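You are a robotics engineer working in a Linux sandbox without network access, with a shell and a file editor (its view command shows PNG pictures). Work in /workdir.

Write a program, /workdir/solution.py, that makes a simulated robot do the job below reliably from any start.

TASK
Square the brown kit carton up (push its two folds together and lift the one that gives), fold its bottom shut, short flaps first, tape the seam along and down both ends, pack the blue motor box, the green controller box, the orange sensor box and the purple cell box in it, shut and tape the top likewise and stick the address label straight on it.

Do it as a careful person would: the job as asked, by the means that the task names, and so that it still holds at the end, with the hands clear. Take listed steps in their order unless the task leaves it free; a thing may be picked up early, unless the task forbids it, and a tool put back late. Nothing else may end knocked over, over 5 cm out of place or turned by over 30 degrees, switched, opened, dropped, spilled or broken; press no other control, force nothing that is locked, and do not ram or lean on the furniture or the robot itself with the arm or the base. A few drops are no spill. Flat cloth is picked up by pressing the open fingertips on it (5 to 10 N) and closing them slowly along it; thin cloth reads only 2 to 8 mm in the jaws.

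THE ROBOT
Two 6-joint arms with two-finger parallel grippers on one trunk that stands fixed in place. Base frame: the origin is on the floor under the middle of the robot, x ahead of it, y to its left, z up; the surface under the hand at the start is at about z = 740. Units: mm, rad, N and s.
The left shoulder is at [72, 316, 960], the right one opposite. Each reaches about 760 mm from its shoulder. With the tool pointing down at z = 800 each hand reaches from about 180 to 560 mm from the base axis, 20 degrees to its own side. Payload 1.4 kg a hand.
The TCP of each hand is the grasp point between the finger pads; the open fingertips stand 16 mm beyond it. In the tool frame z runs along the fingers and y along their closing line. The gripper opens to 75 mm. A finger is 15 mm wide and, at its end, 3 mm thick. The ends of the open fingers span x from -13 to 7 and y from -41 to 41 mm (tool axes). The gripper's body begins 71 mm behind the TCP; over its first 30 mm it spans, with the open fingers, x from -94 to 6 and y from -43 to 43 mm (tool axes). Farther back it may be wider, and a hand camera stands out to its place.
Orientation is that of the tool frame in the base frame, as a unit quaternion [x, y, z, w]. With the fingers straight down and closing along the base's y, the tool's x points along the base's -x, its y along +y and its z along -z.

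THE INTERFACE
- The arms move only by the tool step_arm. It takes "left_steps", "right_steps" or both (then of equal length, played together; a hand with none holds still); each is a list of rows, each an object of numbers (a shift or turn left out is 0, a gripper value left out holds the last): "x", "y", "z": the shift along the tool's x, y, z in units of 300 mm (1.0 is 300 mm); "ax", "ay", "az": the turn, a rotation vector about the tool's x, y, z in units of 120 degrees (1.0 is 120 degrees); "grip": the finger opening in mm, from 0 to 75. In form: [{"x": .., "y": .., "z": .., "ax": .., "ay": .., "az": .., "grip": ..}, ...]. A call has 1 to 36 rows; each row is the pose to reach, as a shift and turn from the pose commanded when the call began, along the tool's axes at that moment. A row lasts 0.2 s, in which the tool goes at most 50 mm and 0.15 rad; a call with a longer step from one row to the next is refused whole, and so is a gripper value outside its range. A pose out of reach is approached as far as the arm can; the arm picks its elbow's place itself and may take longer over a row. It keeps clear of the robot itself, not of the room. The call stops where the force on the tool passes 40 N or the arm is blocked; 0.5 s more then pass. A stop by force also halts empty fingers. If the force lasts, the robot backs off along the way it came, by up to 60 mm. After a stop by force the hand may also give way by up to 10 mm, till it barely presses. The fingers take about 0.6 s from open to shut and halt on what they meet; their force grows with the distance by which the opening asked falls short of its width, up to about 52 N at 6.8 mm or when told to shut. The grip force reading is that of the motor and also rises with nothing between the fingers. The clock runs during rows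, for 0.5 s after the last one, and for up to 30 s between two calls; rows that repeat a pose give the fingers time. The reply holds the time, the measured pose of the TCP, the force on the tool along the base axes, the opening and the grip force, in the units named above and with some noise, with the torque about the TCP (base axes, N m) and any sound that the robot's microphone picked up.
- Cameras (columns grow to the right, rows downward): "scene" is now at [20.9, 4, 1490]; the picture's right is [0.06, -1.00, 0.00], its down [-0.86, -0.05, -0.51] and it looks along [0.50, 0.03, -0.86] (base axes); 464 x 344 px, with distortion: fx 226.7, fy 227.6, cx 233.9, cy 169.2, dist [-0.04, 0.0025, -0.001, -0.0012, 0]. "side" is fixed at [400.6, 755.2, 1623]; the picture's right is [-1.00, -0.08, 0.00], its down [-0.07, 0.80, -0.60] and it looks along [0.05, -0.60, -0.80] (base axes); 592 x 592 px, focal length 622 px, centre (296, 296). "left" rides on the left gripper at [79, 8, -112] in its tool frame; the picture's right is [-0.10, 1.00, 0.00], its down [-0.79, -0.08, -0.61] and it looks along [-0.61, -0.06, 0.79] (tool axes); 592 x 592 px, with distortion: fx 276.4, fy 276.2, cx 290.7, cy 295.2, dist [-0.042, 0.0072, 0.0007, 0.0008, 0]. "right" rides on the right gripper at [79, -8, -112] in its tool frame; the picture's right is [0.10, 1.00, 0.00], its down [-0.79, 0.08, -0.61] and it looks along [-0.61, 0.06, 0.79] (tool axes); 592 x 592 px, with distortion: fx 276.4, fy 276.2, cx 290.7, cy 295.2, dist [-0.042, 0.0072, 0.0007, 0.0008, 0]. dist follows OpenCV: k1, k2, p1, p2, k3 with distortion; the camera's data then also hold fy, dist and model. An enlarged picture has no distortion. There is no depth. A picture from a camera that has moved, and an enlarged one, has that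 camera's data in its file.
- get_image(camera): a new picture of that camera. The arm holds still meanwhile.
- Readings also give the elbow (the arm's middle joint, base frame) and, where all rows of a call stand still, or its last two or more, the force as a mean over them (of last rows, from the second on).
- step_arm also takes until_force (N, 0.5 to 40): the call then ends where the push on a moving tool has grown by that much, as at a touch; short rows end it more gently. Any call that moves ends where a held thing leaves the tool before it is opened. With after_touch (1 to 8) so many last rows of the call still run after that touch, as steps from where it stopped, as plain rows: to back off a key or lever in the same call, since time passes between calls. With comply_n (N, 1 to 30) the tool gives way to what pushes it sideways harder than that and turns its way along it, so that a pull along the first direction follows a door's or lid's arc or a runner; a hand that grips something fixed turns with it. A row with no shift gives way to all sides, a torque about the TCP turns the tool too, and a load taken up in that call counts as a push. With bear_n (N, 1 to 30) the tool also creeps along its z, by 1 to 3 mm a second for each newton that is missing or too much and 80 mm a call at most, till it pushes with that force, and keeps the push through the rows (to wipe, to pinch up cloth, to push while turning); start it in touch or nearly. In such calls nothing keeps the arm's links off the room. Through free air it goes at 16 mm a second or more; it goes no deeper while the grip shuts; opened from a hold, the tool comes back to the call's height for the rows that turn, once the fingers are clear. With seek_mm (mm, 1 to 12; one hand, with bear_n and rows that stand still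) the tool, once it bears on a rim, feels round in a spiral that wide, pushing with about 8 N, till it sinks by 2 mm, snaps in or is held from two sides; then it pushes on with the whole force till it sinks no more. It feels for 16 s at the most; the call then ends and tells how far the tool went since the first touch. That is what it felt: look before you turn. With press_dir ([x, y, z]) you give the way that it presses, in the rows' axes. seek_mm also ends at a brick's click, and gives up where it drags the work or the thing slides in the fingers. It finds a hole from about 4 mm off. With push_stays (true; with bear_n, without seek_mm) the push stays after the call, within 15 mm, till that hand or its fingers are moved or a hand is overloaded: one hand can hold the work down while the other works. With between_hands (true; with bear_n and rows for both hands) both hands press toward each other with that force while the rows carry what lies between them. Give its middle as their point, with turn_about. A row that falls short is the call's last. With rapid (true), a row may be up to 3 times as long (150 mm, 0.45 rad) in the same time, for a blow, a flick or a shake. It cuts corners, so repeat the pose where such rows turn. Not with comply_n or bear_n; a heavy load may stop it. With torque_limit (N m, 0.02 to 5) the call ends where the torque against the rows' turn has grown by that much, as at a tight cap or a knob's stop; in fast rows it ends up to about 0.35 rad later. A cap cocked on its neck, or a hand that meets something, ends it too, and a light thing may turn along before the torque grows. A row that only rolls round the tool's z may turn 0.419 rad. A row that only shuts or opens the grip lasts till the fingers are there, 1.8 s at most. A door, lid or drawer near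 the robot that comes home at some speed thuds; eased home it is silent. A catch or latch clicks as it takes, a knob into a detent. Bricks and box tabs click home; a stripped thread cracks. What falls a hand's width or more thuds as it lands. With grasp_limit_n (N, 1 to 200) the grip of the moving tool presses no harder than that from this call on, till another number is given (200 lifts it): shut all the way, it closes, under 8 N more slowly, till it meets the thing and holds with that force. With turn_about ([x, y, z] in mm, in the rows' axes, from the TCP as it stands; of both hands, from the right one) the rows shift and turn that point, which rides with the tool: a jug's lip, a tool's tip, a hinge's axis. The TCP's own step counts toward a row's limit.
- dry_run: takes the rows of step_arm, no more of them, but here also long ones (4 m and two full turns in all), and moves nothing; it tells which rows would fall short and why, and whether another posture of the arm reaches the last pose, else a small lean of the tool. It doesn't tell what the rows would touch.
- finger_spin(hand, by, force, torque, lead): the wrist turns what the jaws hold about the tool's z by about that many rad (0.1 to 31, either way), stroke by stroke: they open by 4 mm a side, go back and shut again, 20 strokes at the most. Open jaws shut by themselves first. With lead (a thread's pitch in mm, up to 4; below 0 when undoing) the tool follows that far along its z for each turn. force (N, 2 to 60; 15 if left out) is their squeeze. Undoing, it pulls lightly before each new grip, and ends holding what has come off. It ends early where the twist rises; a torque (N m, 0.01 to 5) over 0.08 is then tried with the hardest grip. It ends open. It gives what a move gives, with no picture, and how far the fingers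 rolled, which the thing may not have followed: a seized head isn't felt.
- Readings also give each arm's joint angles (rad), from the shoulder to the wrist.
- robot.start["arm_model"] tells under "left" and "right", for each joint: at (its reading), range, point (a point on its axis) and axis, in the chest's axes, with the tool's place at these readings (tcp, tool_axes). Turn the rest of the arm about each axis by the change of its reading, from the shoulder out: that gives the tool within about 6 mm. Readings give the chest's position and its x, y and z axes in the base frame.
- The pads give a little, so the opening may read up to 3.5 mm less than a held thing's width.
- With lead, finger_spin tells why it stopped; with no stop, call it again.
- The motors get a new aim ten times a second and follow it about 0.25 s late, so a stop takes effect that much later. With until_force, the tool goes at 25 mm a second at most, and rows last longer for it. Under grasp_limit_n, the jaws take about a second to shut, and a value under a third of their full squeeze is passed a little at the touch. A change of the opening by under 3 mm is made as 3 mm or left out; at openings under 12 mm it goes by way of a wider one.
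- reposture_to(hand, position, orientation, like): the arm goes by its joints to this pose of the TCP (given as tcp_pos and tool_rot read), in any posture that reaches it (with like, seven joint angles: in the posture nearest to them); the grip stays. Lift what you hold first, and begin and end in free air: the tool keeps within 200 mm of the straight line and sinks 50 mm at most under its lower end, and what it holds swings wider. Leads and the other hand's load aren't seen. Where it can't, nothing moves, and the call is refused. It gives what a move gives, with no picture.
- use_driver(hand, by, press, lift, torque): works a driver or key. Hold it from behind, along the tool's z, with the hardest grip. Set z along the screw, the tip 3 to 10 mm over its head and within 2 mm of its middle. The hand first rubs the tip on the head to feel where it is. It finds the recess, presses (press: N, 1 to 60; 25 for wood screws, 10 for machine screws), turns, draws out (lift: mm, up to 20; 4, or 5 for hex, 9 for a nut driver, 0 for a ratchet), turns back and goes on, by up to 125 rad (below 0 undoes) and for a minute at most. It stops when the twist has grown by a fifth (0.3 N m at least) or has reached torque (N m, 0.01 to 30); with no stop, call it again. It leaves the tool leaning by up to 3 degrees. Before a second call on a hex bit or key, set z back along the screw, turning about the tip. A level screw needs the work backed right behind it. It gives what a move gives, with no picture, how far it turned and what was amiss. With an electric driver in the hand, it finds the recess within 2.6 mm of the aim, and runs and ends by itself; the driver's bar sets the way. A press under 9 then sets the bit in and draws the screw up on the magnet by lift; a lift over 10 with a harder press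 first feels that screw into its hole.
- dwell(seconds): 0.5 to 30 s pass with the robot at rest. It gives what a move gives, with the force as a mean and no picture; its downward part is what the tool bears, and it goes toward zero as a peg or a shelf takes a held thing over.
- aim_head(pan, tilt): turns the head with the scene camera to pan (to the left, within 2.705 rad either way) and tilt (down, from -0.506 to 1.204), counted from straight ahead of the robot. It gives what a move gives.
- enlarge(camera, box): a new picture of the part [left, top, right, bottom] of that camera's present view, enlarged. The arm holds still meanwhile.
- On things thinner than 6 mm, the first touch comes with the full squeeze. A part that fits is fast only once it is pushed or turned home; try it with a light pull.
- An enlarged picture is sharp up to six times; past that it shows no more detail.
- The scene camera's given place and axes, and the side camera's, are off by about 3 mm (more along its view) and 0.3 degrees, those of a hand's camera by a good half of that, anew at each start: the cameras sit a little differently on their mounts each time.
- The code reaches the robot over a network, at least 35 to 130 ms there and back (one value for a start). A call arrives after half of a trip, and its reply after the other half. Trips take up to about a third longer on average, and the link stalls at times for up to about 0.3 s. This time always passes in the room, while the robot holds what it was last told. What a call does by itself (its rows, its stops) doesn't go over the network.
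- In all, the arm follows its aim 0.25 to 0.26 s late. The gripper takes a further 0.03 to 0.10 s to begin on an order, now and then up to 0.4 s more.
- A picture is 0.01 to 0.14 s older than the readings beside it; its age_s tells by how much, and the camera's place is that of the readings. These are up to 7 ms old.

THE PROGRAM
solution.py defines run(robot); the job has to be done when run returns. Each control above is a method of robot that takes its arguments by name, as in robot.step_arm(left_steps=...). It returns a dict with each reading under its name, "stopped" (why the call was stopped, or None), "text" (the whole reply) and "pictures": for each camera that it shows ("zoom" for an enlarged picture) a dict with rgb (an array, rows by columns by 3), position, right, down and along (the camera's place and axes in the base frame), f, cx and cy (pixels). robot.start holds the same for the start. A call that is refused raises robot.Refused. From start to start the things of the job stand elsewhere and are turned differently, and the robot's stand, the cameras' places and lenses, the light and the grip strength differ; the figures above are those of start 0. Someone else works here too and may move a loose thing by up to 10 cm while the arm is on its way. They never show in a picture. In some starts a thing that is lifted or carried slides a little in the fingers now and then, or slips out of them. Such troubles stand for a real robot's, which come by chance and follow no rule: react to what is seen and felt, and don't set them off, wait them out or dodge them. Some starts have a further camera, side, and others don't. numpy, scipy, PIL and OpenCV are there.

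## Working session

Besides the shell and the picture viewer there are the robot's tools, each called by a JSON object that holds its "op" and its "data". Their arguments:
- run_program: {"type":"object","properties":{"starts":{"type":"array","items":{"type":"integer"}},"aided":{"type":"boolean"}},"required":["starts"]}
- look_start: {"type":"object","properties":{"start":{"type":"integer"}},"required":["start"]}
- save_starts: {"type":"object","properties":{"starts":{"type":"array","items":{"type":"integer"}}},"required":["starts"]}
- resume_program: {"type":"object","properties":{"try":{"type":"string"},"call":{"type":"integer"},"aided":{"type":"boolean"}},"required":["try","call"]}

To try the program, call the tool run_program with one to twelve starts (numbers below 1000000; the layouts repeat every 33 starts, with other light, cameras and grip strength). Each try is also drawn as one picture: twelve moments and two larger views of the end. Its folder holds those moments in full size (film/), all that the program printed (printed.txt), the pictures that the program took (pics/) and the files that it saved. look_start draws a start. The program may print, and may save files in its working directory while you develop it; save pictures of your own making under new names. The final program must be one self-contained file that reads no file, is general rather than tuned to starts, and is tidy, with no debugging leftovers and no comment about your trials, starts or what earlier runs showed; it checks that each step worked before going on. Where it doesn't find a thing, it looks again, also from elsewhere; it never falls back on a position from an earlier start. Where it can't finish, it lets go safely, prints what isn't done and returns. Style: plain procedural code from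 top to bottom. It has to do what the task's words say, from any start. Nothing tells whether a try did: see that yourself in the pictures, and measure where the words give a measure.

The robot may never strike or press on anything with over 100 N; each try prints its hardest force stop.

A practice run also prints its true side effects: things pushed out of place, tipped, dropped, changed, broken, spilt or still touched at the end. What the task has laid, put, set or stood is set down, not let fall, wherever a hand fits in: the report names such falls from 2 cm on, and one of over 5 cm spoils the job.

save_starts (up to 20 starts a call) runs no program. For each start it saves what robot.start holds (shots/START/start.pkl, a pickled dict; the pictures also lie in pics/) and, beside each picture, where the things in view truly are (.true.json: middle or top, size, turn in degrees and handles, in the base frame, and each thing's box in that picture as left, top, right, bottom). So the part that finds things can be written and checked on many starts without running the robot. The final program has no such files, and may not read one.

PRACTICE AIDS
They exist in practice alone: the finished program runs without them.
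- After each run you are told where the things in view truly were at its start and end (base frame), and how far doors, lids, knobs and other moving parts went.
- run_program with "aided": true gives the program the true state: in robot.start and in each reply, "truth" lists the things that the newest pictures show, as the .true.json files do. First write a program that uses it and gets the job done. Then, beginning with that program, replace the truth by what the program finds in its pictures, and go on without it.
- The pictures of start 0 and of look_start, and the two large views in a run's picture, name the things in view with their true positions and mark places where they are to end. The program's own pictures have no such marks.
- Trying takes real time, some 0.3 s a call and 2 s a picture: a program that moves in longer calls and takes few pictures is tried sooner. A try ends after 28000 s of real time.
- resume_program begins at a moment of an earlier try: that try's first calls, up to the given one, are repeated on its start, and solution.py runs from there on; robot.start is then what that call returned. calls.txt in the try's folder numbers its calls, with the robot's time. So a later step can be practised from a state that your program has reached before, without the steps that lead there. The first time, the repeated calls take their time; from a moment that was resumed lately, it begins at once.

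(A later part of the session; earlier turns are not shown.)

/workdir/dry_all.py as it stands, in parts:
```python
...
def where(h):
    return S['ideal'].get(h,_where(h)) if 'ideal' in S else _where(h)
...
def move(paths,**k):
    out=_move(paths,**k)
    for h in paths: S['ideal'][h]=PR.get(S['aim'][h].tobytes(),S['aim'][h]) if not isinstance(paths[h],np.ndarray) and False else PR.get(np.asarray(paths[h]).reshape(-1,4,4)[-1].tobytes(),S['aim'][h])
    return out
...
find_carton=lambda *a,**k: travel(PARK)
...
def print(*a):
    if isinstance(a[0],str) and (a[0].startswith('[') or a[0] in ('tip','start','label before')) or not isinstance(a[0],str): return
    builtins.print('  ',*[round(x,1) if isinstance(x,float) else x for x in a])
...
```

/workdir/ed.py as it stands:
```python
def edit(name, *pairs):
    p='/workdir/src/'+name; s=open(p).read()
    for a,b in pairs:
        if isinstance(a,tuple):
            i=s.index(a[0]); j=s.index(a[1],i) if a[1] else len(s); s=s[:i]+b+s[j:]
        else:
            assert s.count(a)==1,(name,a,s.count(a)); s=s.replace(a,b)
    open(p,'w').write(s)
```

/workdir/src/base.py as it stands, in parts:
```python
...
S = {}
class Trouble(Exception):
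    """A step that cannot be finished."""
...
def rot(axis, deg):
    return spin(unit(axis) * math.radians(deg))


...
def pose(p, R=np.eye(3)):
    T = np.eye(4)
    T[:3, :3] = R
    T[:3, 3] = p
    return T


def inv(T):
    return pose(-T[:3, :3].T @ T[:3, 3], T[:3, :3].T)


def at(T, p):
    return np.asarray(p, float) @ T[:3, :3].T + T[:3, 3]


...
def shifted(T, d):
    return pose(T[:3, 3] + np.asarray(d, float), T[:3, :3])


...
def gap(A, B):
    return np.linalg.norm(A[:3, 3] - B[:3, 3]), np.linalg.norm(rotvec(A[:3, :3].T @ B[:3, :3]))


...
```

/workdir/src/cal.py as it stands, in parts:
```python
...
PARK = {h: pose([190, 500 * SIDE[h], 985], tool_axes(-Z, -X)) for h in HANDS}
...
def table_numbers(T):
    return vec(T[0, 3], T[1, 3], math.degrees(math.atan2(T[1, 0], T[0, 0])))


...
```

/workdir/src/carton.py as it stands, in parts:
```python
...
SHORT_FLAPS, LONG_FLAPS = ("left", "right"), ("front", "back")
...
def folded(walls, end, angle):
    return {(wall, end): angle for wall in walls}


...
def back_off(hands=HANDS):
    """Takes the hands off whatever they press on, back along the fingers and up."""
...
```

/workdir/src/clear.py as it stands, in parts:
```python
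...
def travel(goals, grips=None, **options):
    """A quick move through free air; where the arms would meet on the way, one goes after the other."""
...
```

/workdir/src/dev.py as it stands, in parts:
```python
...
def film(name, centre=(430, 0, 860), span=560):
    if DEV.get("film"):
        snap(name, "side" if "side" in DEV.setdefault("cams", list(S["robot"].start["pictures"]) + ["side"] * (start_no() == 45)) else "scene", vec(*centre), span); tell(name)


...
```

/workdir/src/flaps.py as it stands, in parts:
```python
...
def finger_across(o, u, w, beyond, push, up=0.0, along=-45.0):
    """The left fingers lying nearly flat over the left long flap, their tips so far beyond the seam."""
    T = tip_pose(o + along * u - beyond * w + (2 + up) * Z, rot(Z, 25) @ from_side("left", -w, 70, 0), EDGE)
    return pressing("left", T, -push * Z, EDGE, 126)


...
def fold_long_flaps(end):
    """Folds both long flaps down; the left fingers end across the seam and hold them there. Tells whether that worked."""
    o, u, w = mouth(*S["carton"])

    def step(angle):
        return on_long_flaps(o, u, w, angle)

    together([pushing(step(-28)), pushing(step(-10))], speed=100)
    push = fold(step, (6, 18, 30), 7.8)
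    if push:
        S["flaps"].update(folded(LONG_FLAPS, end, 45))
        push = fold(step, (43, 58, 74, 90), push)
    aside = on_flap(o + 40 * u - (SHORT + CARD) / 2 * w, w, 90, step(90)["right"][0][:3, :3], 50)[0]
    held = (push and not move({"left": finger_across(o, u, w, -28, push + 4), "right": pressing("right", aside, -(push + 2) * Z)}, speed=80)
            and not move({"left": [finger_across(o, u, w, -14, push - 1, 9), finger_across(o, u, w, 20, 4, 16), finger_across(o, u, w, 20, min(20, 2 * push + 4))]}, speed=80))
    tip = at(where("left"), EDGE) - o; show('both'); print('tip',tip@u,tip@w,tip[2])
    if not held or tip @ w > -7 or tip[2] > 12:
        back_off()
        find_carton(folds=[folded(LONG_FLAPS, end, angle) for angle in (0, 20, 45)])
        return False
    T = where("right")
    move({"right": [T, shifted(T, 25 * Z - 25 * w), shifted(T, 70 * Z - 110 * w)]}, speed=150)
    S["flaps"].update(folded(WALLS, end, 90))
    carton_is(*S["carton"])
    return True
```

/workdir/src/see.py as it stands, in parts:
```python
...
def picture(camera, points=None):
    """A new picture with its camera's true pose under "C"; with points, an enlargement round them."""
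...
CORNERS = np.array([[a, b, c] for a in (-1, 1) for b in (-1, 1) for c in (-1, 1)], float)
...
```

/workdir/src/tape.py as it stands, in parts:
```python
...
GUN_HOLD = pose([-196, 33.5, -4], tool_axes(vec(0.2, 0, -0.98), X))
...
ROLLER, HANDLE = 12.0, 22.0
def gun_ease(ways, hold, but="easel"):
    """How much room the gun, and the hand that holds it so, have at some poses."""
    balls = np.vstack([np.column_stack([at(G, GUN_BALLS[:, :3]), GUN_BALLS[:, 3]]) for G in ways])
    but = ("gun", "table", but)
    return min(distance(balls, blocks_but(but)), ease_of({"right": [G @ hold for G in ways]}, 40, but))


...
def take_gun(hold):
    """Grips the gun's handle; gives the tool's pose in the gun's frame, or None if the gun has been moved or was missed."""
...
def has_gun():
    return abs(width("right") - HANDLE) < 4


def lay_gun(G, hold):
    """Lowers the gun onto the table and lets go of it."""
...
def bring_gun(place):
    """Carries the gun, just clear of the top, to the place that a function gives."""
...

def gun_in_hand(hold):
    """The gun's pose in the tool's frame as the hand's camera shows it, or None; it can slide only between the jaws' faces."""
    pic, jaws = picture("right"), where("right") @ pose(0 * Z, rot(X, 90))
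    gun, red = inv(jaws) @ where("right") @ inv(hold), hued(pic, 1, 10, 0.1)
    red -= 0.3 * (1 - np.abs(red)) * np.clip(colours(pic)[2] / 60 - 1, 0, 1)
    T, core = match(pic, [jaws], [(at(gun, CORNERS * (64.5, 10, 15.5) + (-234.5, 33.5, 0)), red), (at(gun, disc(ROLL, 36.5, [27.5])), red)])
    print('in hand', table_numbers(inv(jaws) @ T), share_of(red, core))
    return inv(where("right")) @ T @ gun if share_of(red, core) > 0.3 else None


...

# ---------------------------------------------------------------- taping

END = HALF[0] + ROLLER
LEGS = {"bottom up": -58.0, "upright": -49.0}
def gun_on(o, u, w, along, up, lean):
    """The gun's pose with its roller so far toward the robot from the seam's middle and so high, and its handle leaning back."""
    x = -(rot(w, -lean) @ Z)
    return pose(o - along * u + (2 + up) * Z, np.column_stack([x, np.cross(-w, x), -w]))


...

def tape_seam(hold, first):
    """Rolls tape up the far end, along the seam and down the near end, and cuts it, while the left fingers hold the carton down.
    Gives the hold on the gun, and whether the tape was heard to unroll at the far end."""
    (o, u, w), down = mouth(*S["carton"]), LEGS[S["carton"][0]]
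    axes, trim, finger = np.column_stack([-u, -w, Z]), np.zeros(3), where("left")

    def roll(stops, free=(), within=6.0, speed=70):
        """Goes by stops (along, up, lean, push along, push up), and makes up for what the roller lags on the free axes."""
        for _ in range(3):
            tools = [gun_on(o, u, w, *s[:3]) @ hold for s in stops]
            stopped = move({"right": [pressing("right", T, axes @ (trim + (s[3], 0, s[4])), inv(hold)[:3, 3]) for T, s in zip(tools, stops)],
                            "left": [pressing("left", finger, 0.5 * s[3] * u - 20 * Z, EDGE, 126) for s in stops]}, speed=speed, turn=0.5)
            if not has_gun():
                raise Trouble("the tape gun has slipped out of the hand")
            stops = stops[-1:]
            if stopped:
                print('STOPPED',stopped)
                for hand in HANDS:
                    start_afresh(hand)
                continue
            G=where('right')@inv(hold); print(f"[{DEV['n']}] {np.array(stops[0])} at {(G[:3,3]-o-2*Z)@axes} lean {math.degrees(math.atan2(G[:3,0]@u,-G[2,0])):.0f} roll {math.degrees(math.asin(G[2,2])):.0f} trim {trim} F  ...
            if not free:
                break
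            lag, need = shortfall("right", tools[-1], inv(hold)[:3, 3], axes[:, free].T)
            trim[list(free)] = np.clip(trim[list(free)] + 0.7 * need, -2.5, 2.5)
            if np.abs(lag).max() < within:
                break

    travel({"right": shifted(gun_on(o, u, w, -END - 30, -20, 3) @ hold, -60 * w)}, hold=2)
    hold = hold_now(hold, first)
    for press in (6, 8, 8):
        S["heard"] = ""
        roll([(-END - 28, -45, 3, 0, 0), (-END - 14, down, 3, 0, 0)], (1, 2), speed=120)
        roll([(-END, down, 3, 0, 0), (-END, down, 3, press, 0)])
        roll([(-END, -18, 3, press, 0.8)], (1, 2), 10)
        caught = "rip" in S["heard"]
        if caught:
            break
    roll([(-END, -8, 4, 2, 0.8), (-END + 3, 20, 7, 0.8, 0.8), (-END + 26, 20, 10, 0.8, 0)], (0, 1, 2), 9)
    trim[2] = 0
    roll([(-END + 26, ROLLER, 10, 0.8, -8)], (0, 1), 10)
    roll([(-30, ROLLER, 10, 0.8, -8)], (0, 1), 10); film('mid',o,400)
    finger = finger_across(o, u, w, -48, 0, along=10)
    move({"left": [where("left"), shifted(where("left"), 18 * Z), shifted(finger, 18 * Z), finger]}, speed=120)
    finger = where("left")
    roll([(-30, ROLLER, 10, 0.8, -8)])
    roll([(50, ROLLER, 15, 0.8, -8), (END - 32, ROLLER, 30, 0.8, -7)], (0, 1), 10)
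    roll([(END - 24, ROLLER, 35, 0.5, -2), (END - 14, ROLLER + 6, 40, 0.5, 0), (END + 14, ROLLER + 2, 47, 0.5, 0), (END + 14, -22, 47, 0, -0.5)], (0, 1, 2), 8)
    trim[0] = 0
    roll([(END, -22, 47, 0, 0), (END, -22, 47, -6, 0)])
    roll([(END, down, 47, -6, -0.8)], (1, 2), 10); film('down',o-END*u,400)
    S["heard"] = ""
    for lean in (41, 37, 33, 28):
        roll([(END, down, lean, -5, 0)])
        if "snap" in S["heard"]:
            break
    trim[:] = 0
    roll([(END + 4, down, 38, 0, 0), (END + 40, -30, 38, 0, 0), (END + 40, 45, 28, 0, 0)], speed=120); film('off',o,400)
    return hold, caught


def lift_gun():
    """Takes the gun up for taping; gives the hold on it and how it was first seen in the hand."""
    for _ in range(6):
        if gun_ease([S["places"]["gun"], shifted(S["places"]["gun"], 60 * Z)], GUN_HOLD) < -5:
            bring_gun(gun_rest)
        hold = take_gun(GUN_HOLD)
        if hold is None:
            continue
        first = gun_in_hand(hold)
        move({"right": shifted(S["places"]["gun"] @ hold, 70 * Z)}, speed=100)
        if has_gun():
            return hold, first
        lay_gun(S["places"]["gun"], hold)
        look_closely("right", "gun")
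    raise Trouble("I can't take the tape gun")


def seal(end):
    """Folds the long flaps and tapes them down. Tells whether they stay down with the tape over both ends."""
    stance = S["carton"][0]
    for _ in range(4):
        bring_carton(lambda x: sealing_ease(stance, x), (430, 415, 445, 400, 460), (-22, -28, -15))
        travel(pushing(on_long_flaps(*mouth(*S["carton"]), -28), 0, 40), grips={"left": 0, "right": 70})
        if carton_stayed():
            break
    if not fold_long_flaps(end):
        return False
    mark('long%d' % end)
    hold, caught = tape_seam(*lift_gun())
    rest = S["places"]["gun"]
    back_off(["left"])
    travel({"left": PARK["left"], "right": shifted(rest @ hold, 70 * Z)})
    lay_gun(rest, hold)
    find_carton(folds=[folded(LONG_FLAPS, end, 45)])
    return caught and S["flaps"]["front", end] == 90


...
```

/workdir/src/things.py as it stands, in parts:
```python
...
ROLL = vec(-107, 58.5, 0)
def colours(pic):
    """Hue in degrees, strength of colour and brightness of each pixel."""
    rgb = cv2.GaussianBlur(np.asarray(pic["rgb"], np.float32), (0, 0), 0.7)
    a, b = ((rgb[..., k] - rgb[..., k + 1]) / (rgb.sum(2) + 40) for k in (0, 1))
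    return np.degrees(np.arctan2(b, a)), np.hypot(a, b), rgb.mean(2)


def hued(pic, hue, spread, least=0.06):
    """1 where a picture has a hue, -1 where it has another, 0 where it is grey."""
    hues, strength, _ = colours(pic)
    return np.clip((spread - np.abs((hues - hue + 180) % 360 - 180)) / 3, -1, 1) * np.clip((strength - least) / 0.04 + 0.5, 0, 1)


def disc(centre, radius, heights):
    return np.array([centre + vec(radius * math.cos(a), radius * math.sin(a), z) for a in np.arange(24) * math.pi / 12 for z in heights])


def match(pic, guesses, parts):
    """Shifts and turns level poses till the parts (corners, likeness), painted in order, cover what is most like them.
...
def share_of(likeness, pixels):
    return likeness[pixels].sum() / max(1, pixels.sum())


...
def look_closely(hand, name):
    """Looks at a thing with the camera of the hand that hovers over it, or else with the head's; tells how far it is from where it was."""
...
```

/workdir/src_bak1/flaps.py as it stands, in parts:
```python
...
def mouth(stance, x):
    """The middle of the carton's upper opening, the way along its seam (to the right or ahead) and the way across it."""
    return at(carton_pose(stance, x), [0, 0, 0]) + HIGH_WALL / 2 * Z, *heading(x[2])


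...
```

```bash
cd /workdir; grep -h "^tip " runs/091_*/out.txt | awk '{printf "%.0f,%.0f,%.0f  ",$2,$3,$4}'; echo; sed -n '/mark long1/,$p' runs/091_start198/out.txt | sed -n 43,75p | cut -c1-170
```

```text
-52,-22,0  -53,-25,6  -28,-1,6  -28,-0,7  -30,-1,6  -31,-1,6  -62,-25,-0  -65,-29,3  -49,-22,3  -48,-19,1  -47,-20,4  -52,-20,-1  -47,-20,4  -50,-22,4  -44,-22,8  -49,-21,2  -44,-22,6  -48,-21,4  -50,-23,3  -45,-21,3  -37,-19,5  -50,-23,2  -47,-24,6  
[452] 6 7.8 {'l': ([-14.0, -2.0], 0.5), 'r': ([-8.0, -11.0], 0.5)} carton ([454.0, 67.0, 792.0], -23.0, 90) bbf=90.0 btf=89.1 bw=92.6 fbf=90.0 ftf=90.4 lbf=89.7 ltf=93.4 
[453] 18 7.8 {'l': ([-29.0, -8.0], 0.5), 'r': ([-16.0, -25.0], 0.5)} carton ([454.0, 67.0, 792.0], -23.0, 90) bbf=90.0 btf=89.1 bw=92.6 fbf=90.0 ftf=90.4 lbf=89.7 ltf=93.
[454] 30 3.0 {'l': ([-12.0, -2.0], 0.2), 'r': ([-4.0, -3.0], -0.2)} carton ([454.0, 67.0, 792.0], -23.0, 90) bbf=90.0 btf=89.1 bw=92.6 fbf=90.0 ftf=90.4 lbf=89.7 ltf=93.4
[455] 43 3.0 {'l': ([-8.0, -5.0], 0.5), 'r': ([-4.0, -1.0], 0.5)} carton ([454.0, 67.0, 792.0], -23.0, 90) bbf=90.0 btf=89.1 bw=92.6 fbf=90.0 ftf=90.4 lbf=89.7 ltf=93.4 l
[456] 58 3.0 {'l': ([-8.0, 2.0], -0.0), 'r': ([-4.0, 7.0], 0.4)} carton ([454.0, 67.0, 792.0], -23.0, 90) bbf=90.0 btf=89.1 bw=92.6 fbf=90.0 ftf=90.4 lbf=89.7 ltf=93.4 lw
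[457] 74 3.0 {'l': ([-9.0, 3.0], -0.1), 'r': ([-5.0, 8.0], 0.5)} carton ([454.0, 67.0, 792.0], -23.0, 90) bbf=90.0 btf=89.1 bw=92.6 fbf=90.0 ftf=90.4 lbf=89.7 ltf=93.4 lw
[458] 90 3.0 {'l': ([7.0, 1.0], 0.0), 'r': ([10.0, -5.0], 0.9)} carton ([455.0, 67.0, 792.0], -23.0, 90) bbf=90.0 btf=89.1 bw=92.6 fbf=90.0 ftf=90.4 lbf=89.7 ltf=93.4 lw=
[460] both l tip [401.2   0.2 857.3] off [ 63.2 -24.7  75.5] roff [-10.  -17.9  -0.7] F [-0.4  5.1 13.7] w 0.0 m 0.67 
[460] both r tip [456.9 -42.8 856.4] off [30.  22.6 47.5] roff [ 6.7 -8.8  1.4] F [-1.1 -1.   8. ] w 69.7 m 1.00 
tip -28.049751463471424 -0.9923152933193126 6.109122755868839
[464] SEEN upright [427.9  -7.2 -22.7  87.1] share 0.83 
[466] stayed [-0.2 -0.2 -0.2 -0.1] 99/120
[468] 6 7.8 {'l': ([-13.0, -4.0], 0.5), 'r': ([-8.0, -11.0], 0.5)} carton ([454.0, 67.0, 792.0], -23.0, 90) bbf=90.0 btf=89.2 bw=92.6 fbf=90.0 ftf=90.4 lbf=89.7 ltf=93.4 
[469] 18 7.8 {'l': ([-30.0, -9.0], 0.5), 'r': ([-15.0, -26.0], 0.5)} carton ([454.0, 67.0, 792.0], -23.0, 90) bbf=90.0 btf=89.2 bw=92.6 fbf=90.0 ftf=90.4 lbf=89.7 ltf=93.
[470] 30 3.2 {'l': ([-13.0, 0.0], 0.2), 'r': ([-2.0, 1.0], -0.5)} carton ([454.0, 67.0, 792.0], -23.0, 90) bbf=90.0 btf=89.2 bw=92.6 fbf=90.0 ftf=90.4 lbf=89.7 ltf=93.4 l
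[471] 43 3.0 {'l': ([-10.0, -2.0], 0.5), 'r': ([-2.0, -1.0], 0.5)} carton ([454.0, 67.0, 792.0], -23.0, 90) bbf=90.0 btf=89.2 bw=92.6 fbf=90.0 ftf=90.4 lbf=89.7 ltf=93.4 
[472] 58 3.0 {'l': ([-7.0, -1.0], 0.2), 'r': ([-4.0, 7.0], 0.4)} carton ([454.0, 67.0, 792.0], -23.0, 90) bbf=90.0 btf=89.2 bw=92.6 fbf=90.0 ftf=90.4 lbf=89.7 ltf=93.4 lw
[473] 74 3.0 {'l': ([-8.0, 4.0], -0.0), 'r': ([-6.0, 6.0], 0.6)} carton ([454.0, 67.0, 792.0], -23.0, 90) bbf=90.0 btf=89.2 bw=92.6 fbf=90.0 ftf=90.4 lbf=89.7 ltf=93.4 lw
[474] 90 3.0 {'l': ([7.0, 0.0], 0.2), 'r': ([9.0, -4.0], 0.7)} carton ([454.0, 67.0, 792.0], -23.0, 90) bbf=90.0 btf=89.2 bw=92.6 fbf=90.0 ftf=90.4 lbf=89.7 ltf=93.4 lw=8
[476] both l tip [401.5   0.1 857.6] off [ 64.1 -25.   77.3] roff [ -9.8 -17.9  -0.3] F [ 2.   3.7 14.4] w 0.0 m 0.67 
[476] both r tip [456.9 -41.7 856.4] off [30.2 24.7 48.1] roff [ 6.7 -9.   1.5] F [-1.2  0.1  8.7] w 69.7 m 1.00 
tip -28.40413920639064 -0.45638137828277825 6.522237746896053
[480] SEEN upright [428.1  -7.3 -22.7  86.9] share 0.82 
[482] stayed [-0.3 -0.2 -0.1 -0.1] 96/119
[484] 6 7.8 {'l': ([-14.0, -3.0], 0.5), 'r': ([-9.0, -12.0], 0.5)} carton ([454.0, 67.0, 792.0], -23.0, 90) bbf=90.0 btf=89.3 bw=92.6 fbf=90.0 ftf=90.4 lbf=89.7 ltf=93.4 
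[485] 18 7.8 {'l': ([-31.0, -10.0], 0.5), 'r': ([-15.0, -23.0], 0.5)} carton ([454.0, 67.0, 792.0], -23.0, 90) bbf=90.0 btf=89.3 bw=92.6 fbf=90.0 ftf=90.4 lbf=89.7 ltf=93
[486] 30 3.0 {'l': ([-14.0, 1.0], 0.1), 'r': ([-3.0, -2.0], -0.1)} carton ([454.0, 67.0, 792.0], -23.0, 90) bbf=90.0 btf=89.3 bw=92.6 fbf=90.0 ftf=90.4 lbf=89.7 ltf=93.4 
[487] 43 3.0 {'l': ([-10.0, -3.0], 0.5), 'r': ([-2.0, -2.0], 0.5)} carton ([454.0, 67.0, 792.0], -23.0, 90) bbf=90.0 btf=89.3 bw=92.6 fbf=90.0 ftf=90.4 lbf=89.7 ltf=93.4 
[488] 58 3.0 {'l': ([-8.0, 1.0], 0.1), 'r': ([-4.0, 7.0], 0.4)} carton ([454.0, 67.0, 792.0], -23.0, 90) bbf=90.0 btf=89.3 bw=92.6 fbf=90.0 ftf=90.4 lbf=89.7 ltf=93.4 lw=
[489] 74 3.0 {'l': ([-9.0, 2.0], -0.0), 'r': ([-6.0, 6.0], 0.5)} carton ([454.0, 67.0, 792.0], -23.0, 90) bbf=90.0 btf=89.3 bw=92.6 fbf=90.0 ftf=90.4 lbf=89.7 ltf=93.4 lw
[490] 90 3.0 {'l': ([7.0, -1.0], -0.1), 'r': ([9.0, -5.0], 0.4)} carton ([454.0, 67.0, 792.0], -23.0, 90) bbf=90.0 btf=89.4 bw=92.6 fbf=90.0 ftf=90.4 lbf=89.7 ltf=93.4 lw
[492] both l tip [400.2   0.2 857.3] off [ 61.2 -23.5  75. ] roff [-10.  -17.2  -0.7] F [ 0.8  5.1 14.2] w 0.0 m 0.67 
[492] both r tip [457.2 -43.5 855.9] off [29.5 22.4 46.6] roff [ 6.3 -8.5  1.2] F [-1.3 -1.   7.9] w 69.7 m 0.99 
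```

```bash
cd /workdir; grep -h "\[93.5 12" runs/091_*/out.txt | sed 's/.* at \[ *\([^]]*\)\].*trim \[ *\([^ ]*\).*/\1 (\2)/' | tr -s ' ' | tr '\n' '|'; echo; grep -h "\[-99.5  12" runs/091_*/out.txt | sed 's/.* at \[ *\([^]]*\)\].*/\1/' | tr -s ' ' | tr '\n' '|'; echo; sed -n '/^def find(/,$p' src/things.py; cat src/clear.py | sed -n '/^def holding/,$p'
```

```text
90.7 1. 7.4 (-0.8)|143.9 36. -36.7 (1.1)|132.6 44. -41.6 (-2.3)|133.1 44. -41.7 (-2.5)|100.3 -2.4 9.4 (-0.1)|97. -4.2 14.1 (0.2)|168.7 35. -51.6 (2.5)|111.9 34.7 -37. (-2.3)|110.1 33.4 -37.3 (-2.5)|95.3 0.4 5.9 (-1.1)|100.6 -2.4 8.9 (-0.8)|97. -0.5 8. (-0.4)|99.9 -2.8 11.8 (-0.1)|89.5 2.8 10.4 (-0.8)|92.7 0.5 11.8 (-0.6)|100. -6.1 9.7 (-0.4)|90.1 0.4 12.2 (-0.6)|101.7 -4.4 9.2 (-0.5)|102. -4.6 9.7 (-0.7)|98.7 -3.3 7.6 (-0.7)|90.5 0.1 10.6 (-0.6)|97.8 -1.4 8.4 (-0.3)|98. 0.1 10.9 (-0.3)|
-91. 6.6 6.9|-95. 5.8 16.1|-91.3 5. 8.2|-92. 2.7 13.2|-96.4 36.7 -37.3|-95.5 25.1 -35.6|-95.7 22.5 -35.6|-85.7 5.6 7.3|-86. 6.3 6.8|-89. 3.9 6.4|-86.7 4.7 9.9|-87.8 5.7 9.7|-87.5 4.8 9.8|-90.5 5.7 7. |-91.3 7.9 10.2|-89.9 3.4 11.2|-90.5 1.9 12.9|-86.5 4. 8. |-87.7 4.4 8.8|-87.5 4.9 7.9|-91.2 4.4 11.7|-87. 4.3 7.2|-87.9 5.7 7.4|-88.9 4.7 7.4|-86.8 8.2 8.1|-88.9 4.7 8.2|-88.6 5. 7.9|-85.5 7.4 6.9|-84.5 6. 6.7|-84.9 5.2 6.3|-91.3 4.5 10.4|-89.6 6.4 9.1|-90.9 5.7 10.7|
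def find(name, area):
    """Looks for a thing in an area with the head's camera, then all over the table, then with the head turned."""
    hand = "left" if name in BOXES else "right"
    travel({hand: PARK[hand]})
    for pan, region in ((0.0, area), (0.0, (190, 720, -660, 660)), (0.35 * SIDE[hand], (190, 720, -660, 660))):
        if pan:
            call("aim_head", pan=pan, tilt=1.04)
            picture("scene")
        T = see(name, picture("scene", [[x, y, z] for x in region[:2] for y in region[2:] for z in (TABLE, TABLE + 75)]), region)
        if T is not None:
            middle = T @ pose(ROLL - (35, 0, 0)) if name == "gun" else T
            T = see(name, picture("scene", at(middle, CORNERS * (170 if name == "gun" else 90, 90, 40))), round_about(middle, 170))
        if pan:
            call("aim_head", pan=0.0, tilt=1.04)
            picture("scene")
        if T is not None:
            report_thing(name, T)
            return it_is(name, T)
    raise Trouble(f"I can't find the {name}" + " box" * (name in BOXES))


def look_closely(hand, name):
    """Looks at a thing with the camera of the hand that hovers over it, or else with the head's; tells how far it is from where it was."""
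    before = S["places"][name]
    middle = before @ pose(ROLL - (35, 0, 0)) if name == "gun" else before
    T = see(name, picture(hand), round_about(middle, 150))
    if T is None:
        T = find(name, round_about(middle, 200))
    report_thing(name, T)
    if name in BOXES and T[:3, 0] @ before[:3, 0] < 0:
        T = T @ pose(0 * Z, rot(Z, 180))
    return np.linalg.norm(at(it_is(name, T), 50 * np.eye(3)) - at(before, 50 * np.eye(3)), axis=1).max()


def find_table(pic):
    """Where the table's top begins, and where the white sheet leans at its back."""
    area = (195, 860, -450, 450)
    things = [(T, half + 18) for T, half, *_ in blocks_but(("table", "stand"))]
    free = plan_view(pic, ~silhouette(pic, things, 1), TABLE, area, 3.0) > 0.9
    view = cv2.blur(plan_view(pic, pic["rgb"] * ~pic["hidden"][..., None], TABLE, area, 3.0), (3, 3))
    light = view.sum(2) + 1
    tint = view / light[..., None]
    bare = free & (tint[..., 0] < 0.36) & (light > 60)
    bare[:55] = bare[145:] = False
    tint, light = tint - np.median(tint[bare], 0), light / np.median(light[bare])

    def first(pixels, least, start):
        rows = np.convolve(pixels[start:].sum(1) > least, np.ones(8), "valid") == 8
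        return area[0] + 3.0 * (start + (rows.argmax() if rows.any() else len(rows)))

    S["edge"] = first((np.abs(tint).max(2) < 0.025) & (light > 0.65), 30, 0)
    foot = first((free & (tint[..., 0] > 0.008) & (light > 0.95))[:, 70:], 14, int((S["edge"] + 320 - area[0]) / 3))
    S["things"]["easel"] = [(pose([foot, 0, TABLE], rot(Y, 33)) @ pose([20, 0, 150]), vec(20, 350, 160))]


def note_board():
    """The board that the boxes lie on, from their places."""
    places = np.array([S["places"][name] for name in BOXES])
    turn = np.angle(np.sum((places[:, 0, 0] + 1j * places[:, 1, 0]) ** 4), deg=True) / 4
    S["things"]["board"] = [(on_table([*places[:, :2, 3].mean(0), turn]), vec(110, 110, BOARD - TABLE))]


def survey(flat):
    """Finds all the things round the flat carton."""
    carton_is("lying", [*table_numbers(flat @ pose([SHORT / 2, 0, 0])), 2])
    travel(PARK)
    find("gun", (250, 700, -560, -120))
    find("label", (300, 700, -640, -320))
    area = (200, 680, 100, 600)
    for name in ("purple", "green", "blue", "orange"):
        find(name, area)
        area = round_about(pose(np.mean([T[:3, 3] for name, T in S["places"].items() if name in BOXES], 0)), 200)
    note_board()
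    find_table(picture("scene"))
def holding(hand, T, balls, weight=0.0, centre=(0, 0, 0)):
    """Notes that a hand carries a thing, which lies at T in the tool's frame."""
    S["held"][hand] = np.column_stack([at(T, balls[:, :3]), balls[:, 3]])
    S["load"][hand] = weight, at(T, centre)
    S["taken at"][hand] = where(hand)


def room(hand, poses, opening=None, but=()):
    """How near an arm comes to the things on the table, but for some, at these poses."""
    opening = width(hand) if opening is None else opening
    return distance(np.vstack([arm_balls(hand, T, opening) for T in poses]), blocks_but(but))


def route(hand, B, opening):
    """Poses on a way by the joints to B, with the arm raised as far as the things in between need."""
    a, b = motor_joints(hand, S["aim"][hand])[0], motor_joints(hand, B)[0]
    enough = min(25, room(hand, [S["aim"][hand]], opening), room(hand, [B], opening)) - 3
    best = -1000, [B]
    for lifts in sorted(itertools.product((0, 0.15, 0.3, 0.5), repeat=2), key=sum):
        raised = [np.clip(q + lift * vec(0, -0.7, -0.6, 0.5, 0, 0), np.minimum(q, LOW + 0.15), np.maximum(q, HIGH - 0.15))
                  for q, lift in zip((a, b), lifts)]
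        stops = [a, *raised, b]
        path = [true_pose(hand, p + (q - p) * t) for p, q in zip(stops, stops[1:])
                for t in np.linspace(0, 1, 1 + math.ceil(np.abs(q - p).max() / 0.11))[1:]][:-1] + [B]
        if reach_margin(hand, path) >= 0:
            best = max(best, (room(hand, path, opening), path), key=lambda c: c[0])
            if best[0] >= enough:
                break
    if best[0] < enough: print('tight route',hand,best[0],enough)
    return best[1]


def travel(goals, grips=None, **options):
    """A quick move through free air; where the arms would meet on the way, one goes after the other."""
    for h in S["stopped"] & set(goals):
        start_afresh(h)
    opening = {h: max(width(h), (grips or {}).get(h, 0)) for h in HANDS}
    paths = {h: route(h, T, opening[h]) for h, T in goals.items()}
    plans = [[paths]]
    if len(paths) == 2:
        plans += [[{h: paths[h]} for h in order] for order in (HANDS, HANDS[::-1])]

    def apart(plan):
        now, least = dict(S["aim"]), 30.0
        for part in plan:
            for k in range(max(map(len, part.values()))):
                now.update({h: p[min(k, len(p) - 1)] for h, p in part.items()})
                least = min(least, between(*(arm_balls(h, now[h], opening[h]) for h in HANDS)))
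        return least

    for part in max(plans, key=apart):
        stop = move(part, speed=380, turn=1.2, grips=grips, **options)
        if stop:
            return stop
```

```bash
cd /workdir; cat > e1.py <<'EOF'
from ed import edit
edit('flaps.py',('finger_across(o, u, w, 20, 4, 16)','finger_across(o, u, w, 20, min(4, push - 3), 16)'))
edit('tape.py',
(('def gun_in_hand(hold):','# ---------------------------------------------------------------- taping'),'''def core_in_hand(hold):
    """The pose of the roll's red core in the tool's frame as the hand's camera shows it, or None; it can slide only between the jaws' faces."""
    pic, core = picture("right"), pose(ROLL + 27.5 * Z, rot(X, 90))
    red = hued(pic, 1, 10, 0.1)
    red -= 0.3 * (1 - np.abs(red)) * np.clip(colours(pic)[2] / 60 - 1, 0, 1)
    parts = [(at(inv(core), corners), red) for corners in (CORNERS * (64.5, 10, 15.5) + (-234.5, 33.5, 0), disc(ROLL, 36.5, [27.5]))]
    T, pixels = match(pic, [where("right") @ inv(hold) @ core @ pose(0 * Z, rot(Z, turn)) for turn in (0, -8, 8)], parts)
    print('in hand', table_numbers(inv(core) @ hold @ inv(where("right")) @ T), share_of(red, pixels))
    return inv(where("right")) @ T if share_of(red, pixels) > 0.3 else None


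def hold_now(hold, first):
    """The hold on the gun, allowing for how far it has slid since it was first seen in the hand, and whether that is little."""
    now = core_in_hand(hold)
    if first is None or now is None or gap(first, now)[0] < 4:
        return hold, has_gun()
    if gap(first, now)[0] < 18 or gap(first, now)[1] < 0.12:
        now[:3, :3] = first[:3, :3]
    along, across, _ = np.abs((inv(first) @ now)[:3, 3])
    return hold @ first @ inv(now), has_gun() and along < 12 and across < 5


'''),
(('def tape_seam(hold, first):','    def roll('),'''def tape_seam(taken, first):
    """Rolls tape up the far end, along the seam and down the near end, and cuts it, while the left fingers hold the carton down.
    Tells whether the tape was heard to unroll at the far end; if not, none is laid."""
    (o, u, w), down = mouth(*S["carton"]), LEGS[S["carton"][0]]
    axes, trim, finger, hold = np.column_stack([-u, -w, Z]), np.zeros(3), where("left"), hold_now(taken, first)[0]

'''),
('''and makes up for what the roller lags on the free axes."""''','''and makes up for what the roller lags on the free axes.
        Gives where the roller has come to."""'''),
('0.5 * s[3] * u - 20 * Z','0.8 * s[3] * u - 20 * Z'),
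(('''            if np.abs(lag).max() < within:
                break
''','    finger = finger_across(o, u, w, -48'),'''            if np.abs(lag).max() < within:
                break
        return ((where("right") @ inv(hold))[:3, 3] - o - 2 * Z) @ axes

    for press in (6, 7, 8):
        S["heard"] = ""
        roll([(-END - 28, -45, 3, 0, 0), (-END - 14, down, 3, 0, 0)], (1, 2), speed=120)
        roll([(-END, down, 3, 0, 0), (-END, down, 3, press, 0)])
        wall = roll([(-END, -18, 3, press, 0.8)], (1, 2), 10)[0]
        if "rip" in S["heard"]:
            break
    else:
        roll([(-END - 30, -20, 3, 0, 0)], speed=120)
        return False
    o -= max(0, wall + END - 3) * u
    for inward in (26, 45):
        roll([(-END, -8, 4, 2, 0.8), (-END + 3, 20, 7, 0.8, 0.8), (-END + inward, 20, 10, 0.8, 0)], (0, 1, 2), 9)
        trim[2] = 0
        if roll([(-END + inward, ROLLER, 10, 0.8, -8)], (0, 1), 10)[2] > -5:
            break
        trim[:] = 0
    roll([(-30, ROLLER, 10, 0.8, -8)], (0, 1), 10); film('mid',o,400)
    hold, trim[0] = hold_now(taken, first)[0], min(0, trim[0])
'''),
('(END - 32, ROLLER, 30, 0.8, -7)], (0, 1), 10)','(END - 37, ROLLER, 30, 0.8, -7)], (0, 1), 10)'),
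('''film('off',o,400)
    return hold, caught
''','''film('off',o,400)
    return True
'''),
(('def lift_gun():','def seal(end):'),'''def return_gun(hold):
    """Takes the gun back to where it lay."""
    rest = S["places"]["gun"]
    if has_gun():
        travel({"right": shifted(rest @ hold, 70 * Z)})
    lay_gun(rest, hold)


def lift_gun(goal):
    """Takes the gun up and to a pose, anew if it slides in the jaws on the way; gives the hold on it and how it was first seen in the hand."""
    for _ in range(8):
        if gun_ease([S["places"]["gun"], shifted(S["places"]["gun"], 60 * Z)], GUN_HOLD) < -5:
            bring_gun(gun_rest)
        taken = take_gun(GUN_HOLD)
        if taken is None:
            continue
        first = core_in_hand(taken)
        move({"right": shifted(S["places"]["gun"] @ taken, 70 * Z)}, speed=100)
        hold, firm = hold_now(taken, first)
        if firm:
            travel({"right": goal @ hold}, hold=2)
            hold, firm = hold_now(taken, first)
        if firm:
            return taken, first
        return_gun(hold)
        look_closely("right", "gun")
    raise Trouble("I can't take the tape gun")


'''),
(('    hold, caught = tape_seam(*lift_gun())','    find_carton(folds=[folded(LONG_FLAPS, end, 45)])'),'''    o, u, w = mouth(*S["carton"])
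    taken, first = lift_gun(shifted(gun_on(o, u, w, -END - 30, -20, 3), -60 * w))
    caught = tape_seam(taken, first)
    back_off(["left"])
    travel({"left": PARK["left"]})
    return_gun(hold_now(taken, first)[0])
'''),
('''    return caught and S["flaps"]["front", end] == 90''','''    return caught and S["flaps"]["front", end] == 90'''))
EOF
python3 e1.py; grep -n "gun_in_hand\|hold_now" src/*.py exp/common.py dry*.py | cut -c1-140; cat dry_all.py | head -70
```

```text
src/tape.py:116:def hold_now(hold, first):
src/tape.py:151:    axes, trim, finger, hold = np.column_stack([-u, -w, Z]), np.zeros(3), where("left"), hold_now(taken, first)[0]
src/tape.py:195:    hold, trim[0] = hold_now(taken, first)[0], min(0, trim[0])
src/tape.py:233:        hold, firm = hold_now(taken, first)
src/tape.py:236:            hold, firm = hold_now(taken, first)
src/tape.py:260:    return_gun(hold_now(taken, first)[0])
dry.py:37:g['find_carton']=lambda *a,**k:g['travel'](g['PARK']); g['carton_stayed']=lambda *a:True; g['look_closely']=lambda *a:0; g['gun_in
dry_all.py:42:carton_stayed=lambda *a:True; look_closely=lambda *a:0; gun_in_hand=lambda h:None; find=lambda n,a:it_is(n,S['places'][n])
"""dry_all.py k...: the whole job after the survey on an ideal robot."""
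exec(open("/workdir/lib.py").read()); exec(open("/workdir/lay.py").read().replace("from lib import *",""))
import time, traceback, builtins
class R:
    class Refused(Exception): pass
    def __init__(s): s.T={h:chain(h,motor_joints(h,PARK[h])[0])[2] for h in HANDS}; s.w={h:75. for h in s.T}; s.t=0; s.start=s.reply()
    def reply(s):
        r={'t':s.t,'stopped':None,'text':'heard: rip snap','pictures':{}}
        for h,T in s.T.items(): r.update({h+'_tcp_pos':T[:3,3].tolist(),h+'_tool_rot':Rotation.from_matrix(T[:3,:3]).as_quat().tolist(),h+'_wrist_force':[0,0,0],h+'_torque':[0,0,0],h+'_width':s.w[h],h+'_finger_force':0})
        return r
    def held(s,h):
        p=s.T[h][:3,3]; P=S['places']
        for n,(half,*_) in BOXES.items():
            if n in S['things'] and np.linalg.norm(P[n][:3,3]-p)<55: return 2*half[1]-1
        return 22 if p[2]<800 else 3
    def step_arm(s,**k):
        DEV['n']+=1
        for h in s.T:
            rows=k.get(h+'_steps')
            if not rows: continue
            P=[s.T[h]@pose(np.array([r['x'],r['y'],r['z']])*300,spin(np.array([r['ax'],r['ay'],r['az']])*math.radians(120))) for r in rows]
            gaps=[gap(a,b) for a,b in zip([s.T[h]]+P,P)]; f=3 if k.get('rapid') else 1
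            if not(max(d for d,a in gaps)<=50*f and max(a for d,a in gaps)<=0.15*f): raise s.Refused(str(('too long',h,max(d for d,a in gaps),max(a for d,a in gaps))))
            s.T[h]=P[-1]; s.w[h]=rows[-1].get('grip',s.w[h]); nr=len(rows)
            if s.w[h]==0 and 'grasp_limit_n' in k: s.w[h]=s.held(h)
        s.t+=0.2*nr+0.5
        return s.reply()
    def __getattr__(s,name): return lambda **k: s.reply()
_where=where
def where(h):
    return S['ideal'].get(h,_where(h)) if 'ideal' in S else _where(h)
_pressing,_move=pressing,move
PR={}
def pressing(h,T,push,point=TIP):
    A=_pressing(h,T,push,point); PR[A.tobytes()]=T; return A
def move(paths,**k):
    out=_move(paths,**k)
    for h in paths: S['ideal'][h]=PR.get(S['aim'][h].tobytes(),S['aim'][h]) if not isinstance(paths[h],np.ndarray) and False else PR.get(np.asarray(paths[h]).reshape(-1,4,4)[-1].tobytes(),S['aim'][h])
    return out
settle=lambda *a,**k: None; picture=lambda *a,**k: {'hidden':0}
find_carton=lambda *a,**k: travel(PARK)
carton_stayed=lambda *a:True; look_closely=lambda *a:0; gun_in_hand=lambda h:None; find=lambda n,a:it_is(n,S['places'][n])
see_label=lambda *a:None; label_seen=lambda T:(T,1); truth=lambda *a:{}
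def trace(): builtins.print('   ',[(f.name,f.lineno) for f in traceback.extract_tb(sys.exc_info()[2])][1:])
def print(*a):
    if isinstance(a[0],str) and (a[0].startswith('[') or a[0] in ('tip','start','label before')) or not isinstance(a[0],str): return
    builtins.print('  ',*[round(x,1) if isinstance(x,float) else x for x in a])
for k in map(int,sys.argv[1:]):
    t=time.time(); S.clear(); DEV['n']=0; blank(); r=R(); begin(r); keep={n:S[n] for n in ('reply','aim')}; T=layout(k); S.update(keep); S['ideal']={}
    carton_is("lying", [*table_numbers(T @ pose([SHORT / 2, 0, 0])), 2]); builtins.print('== layout',k)
    STEPS=(('gun',lambda:bring_gun(gun_rest)),)+STEPS[1:]
    work(); builtins.print('   sim %.0f s, calls %d, real %.0f'%(r.t,DEV['n'],time.time()-t),flush=True)
```

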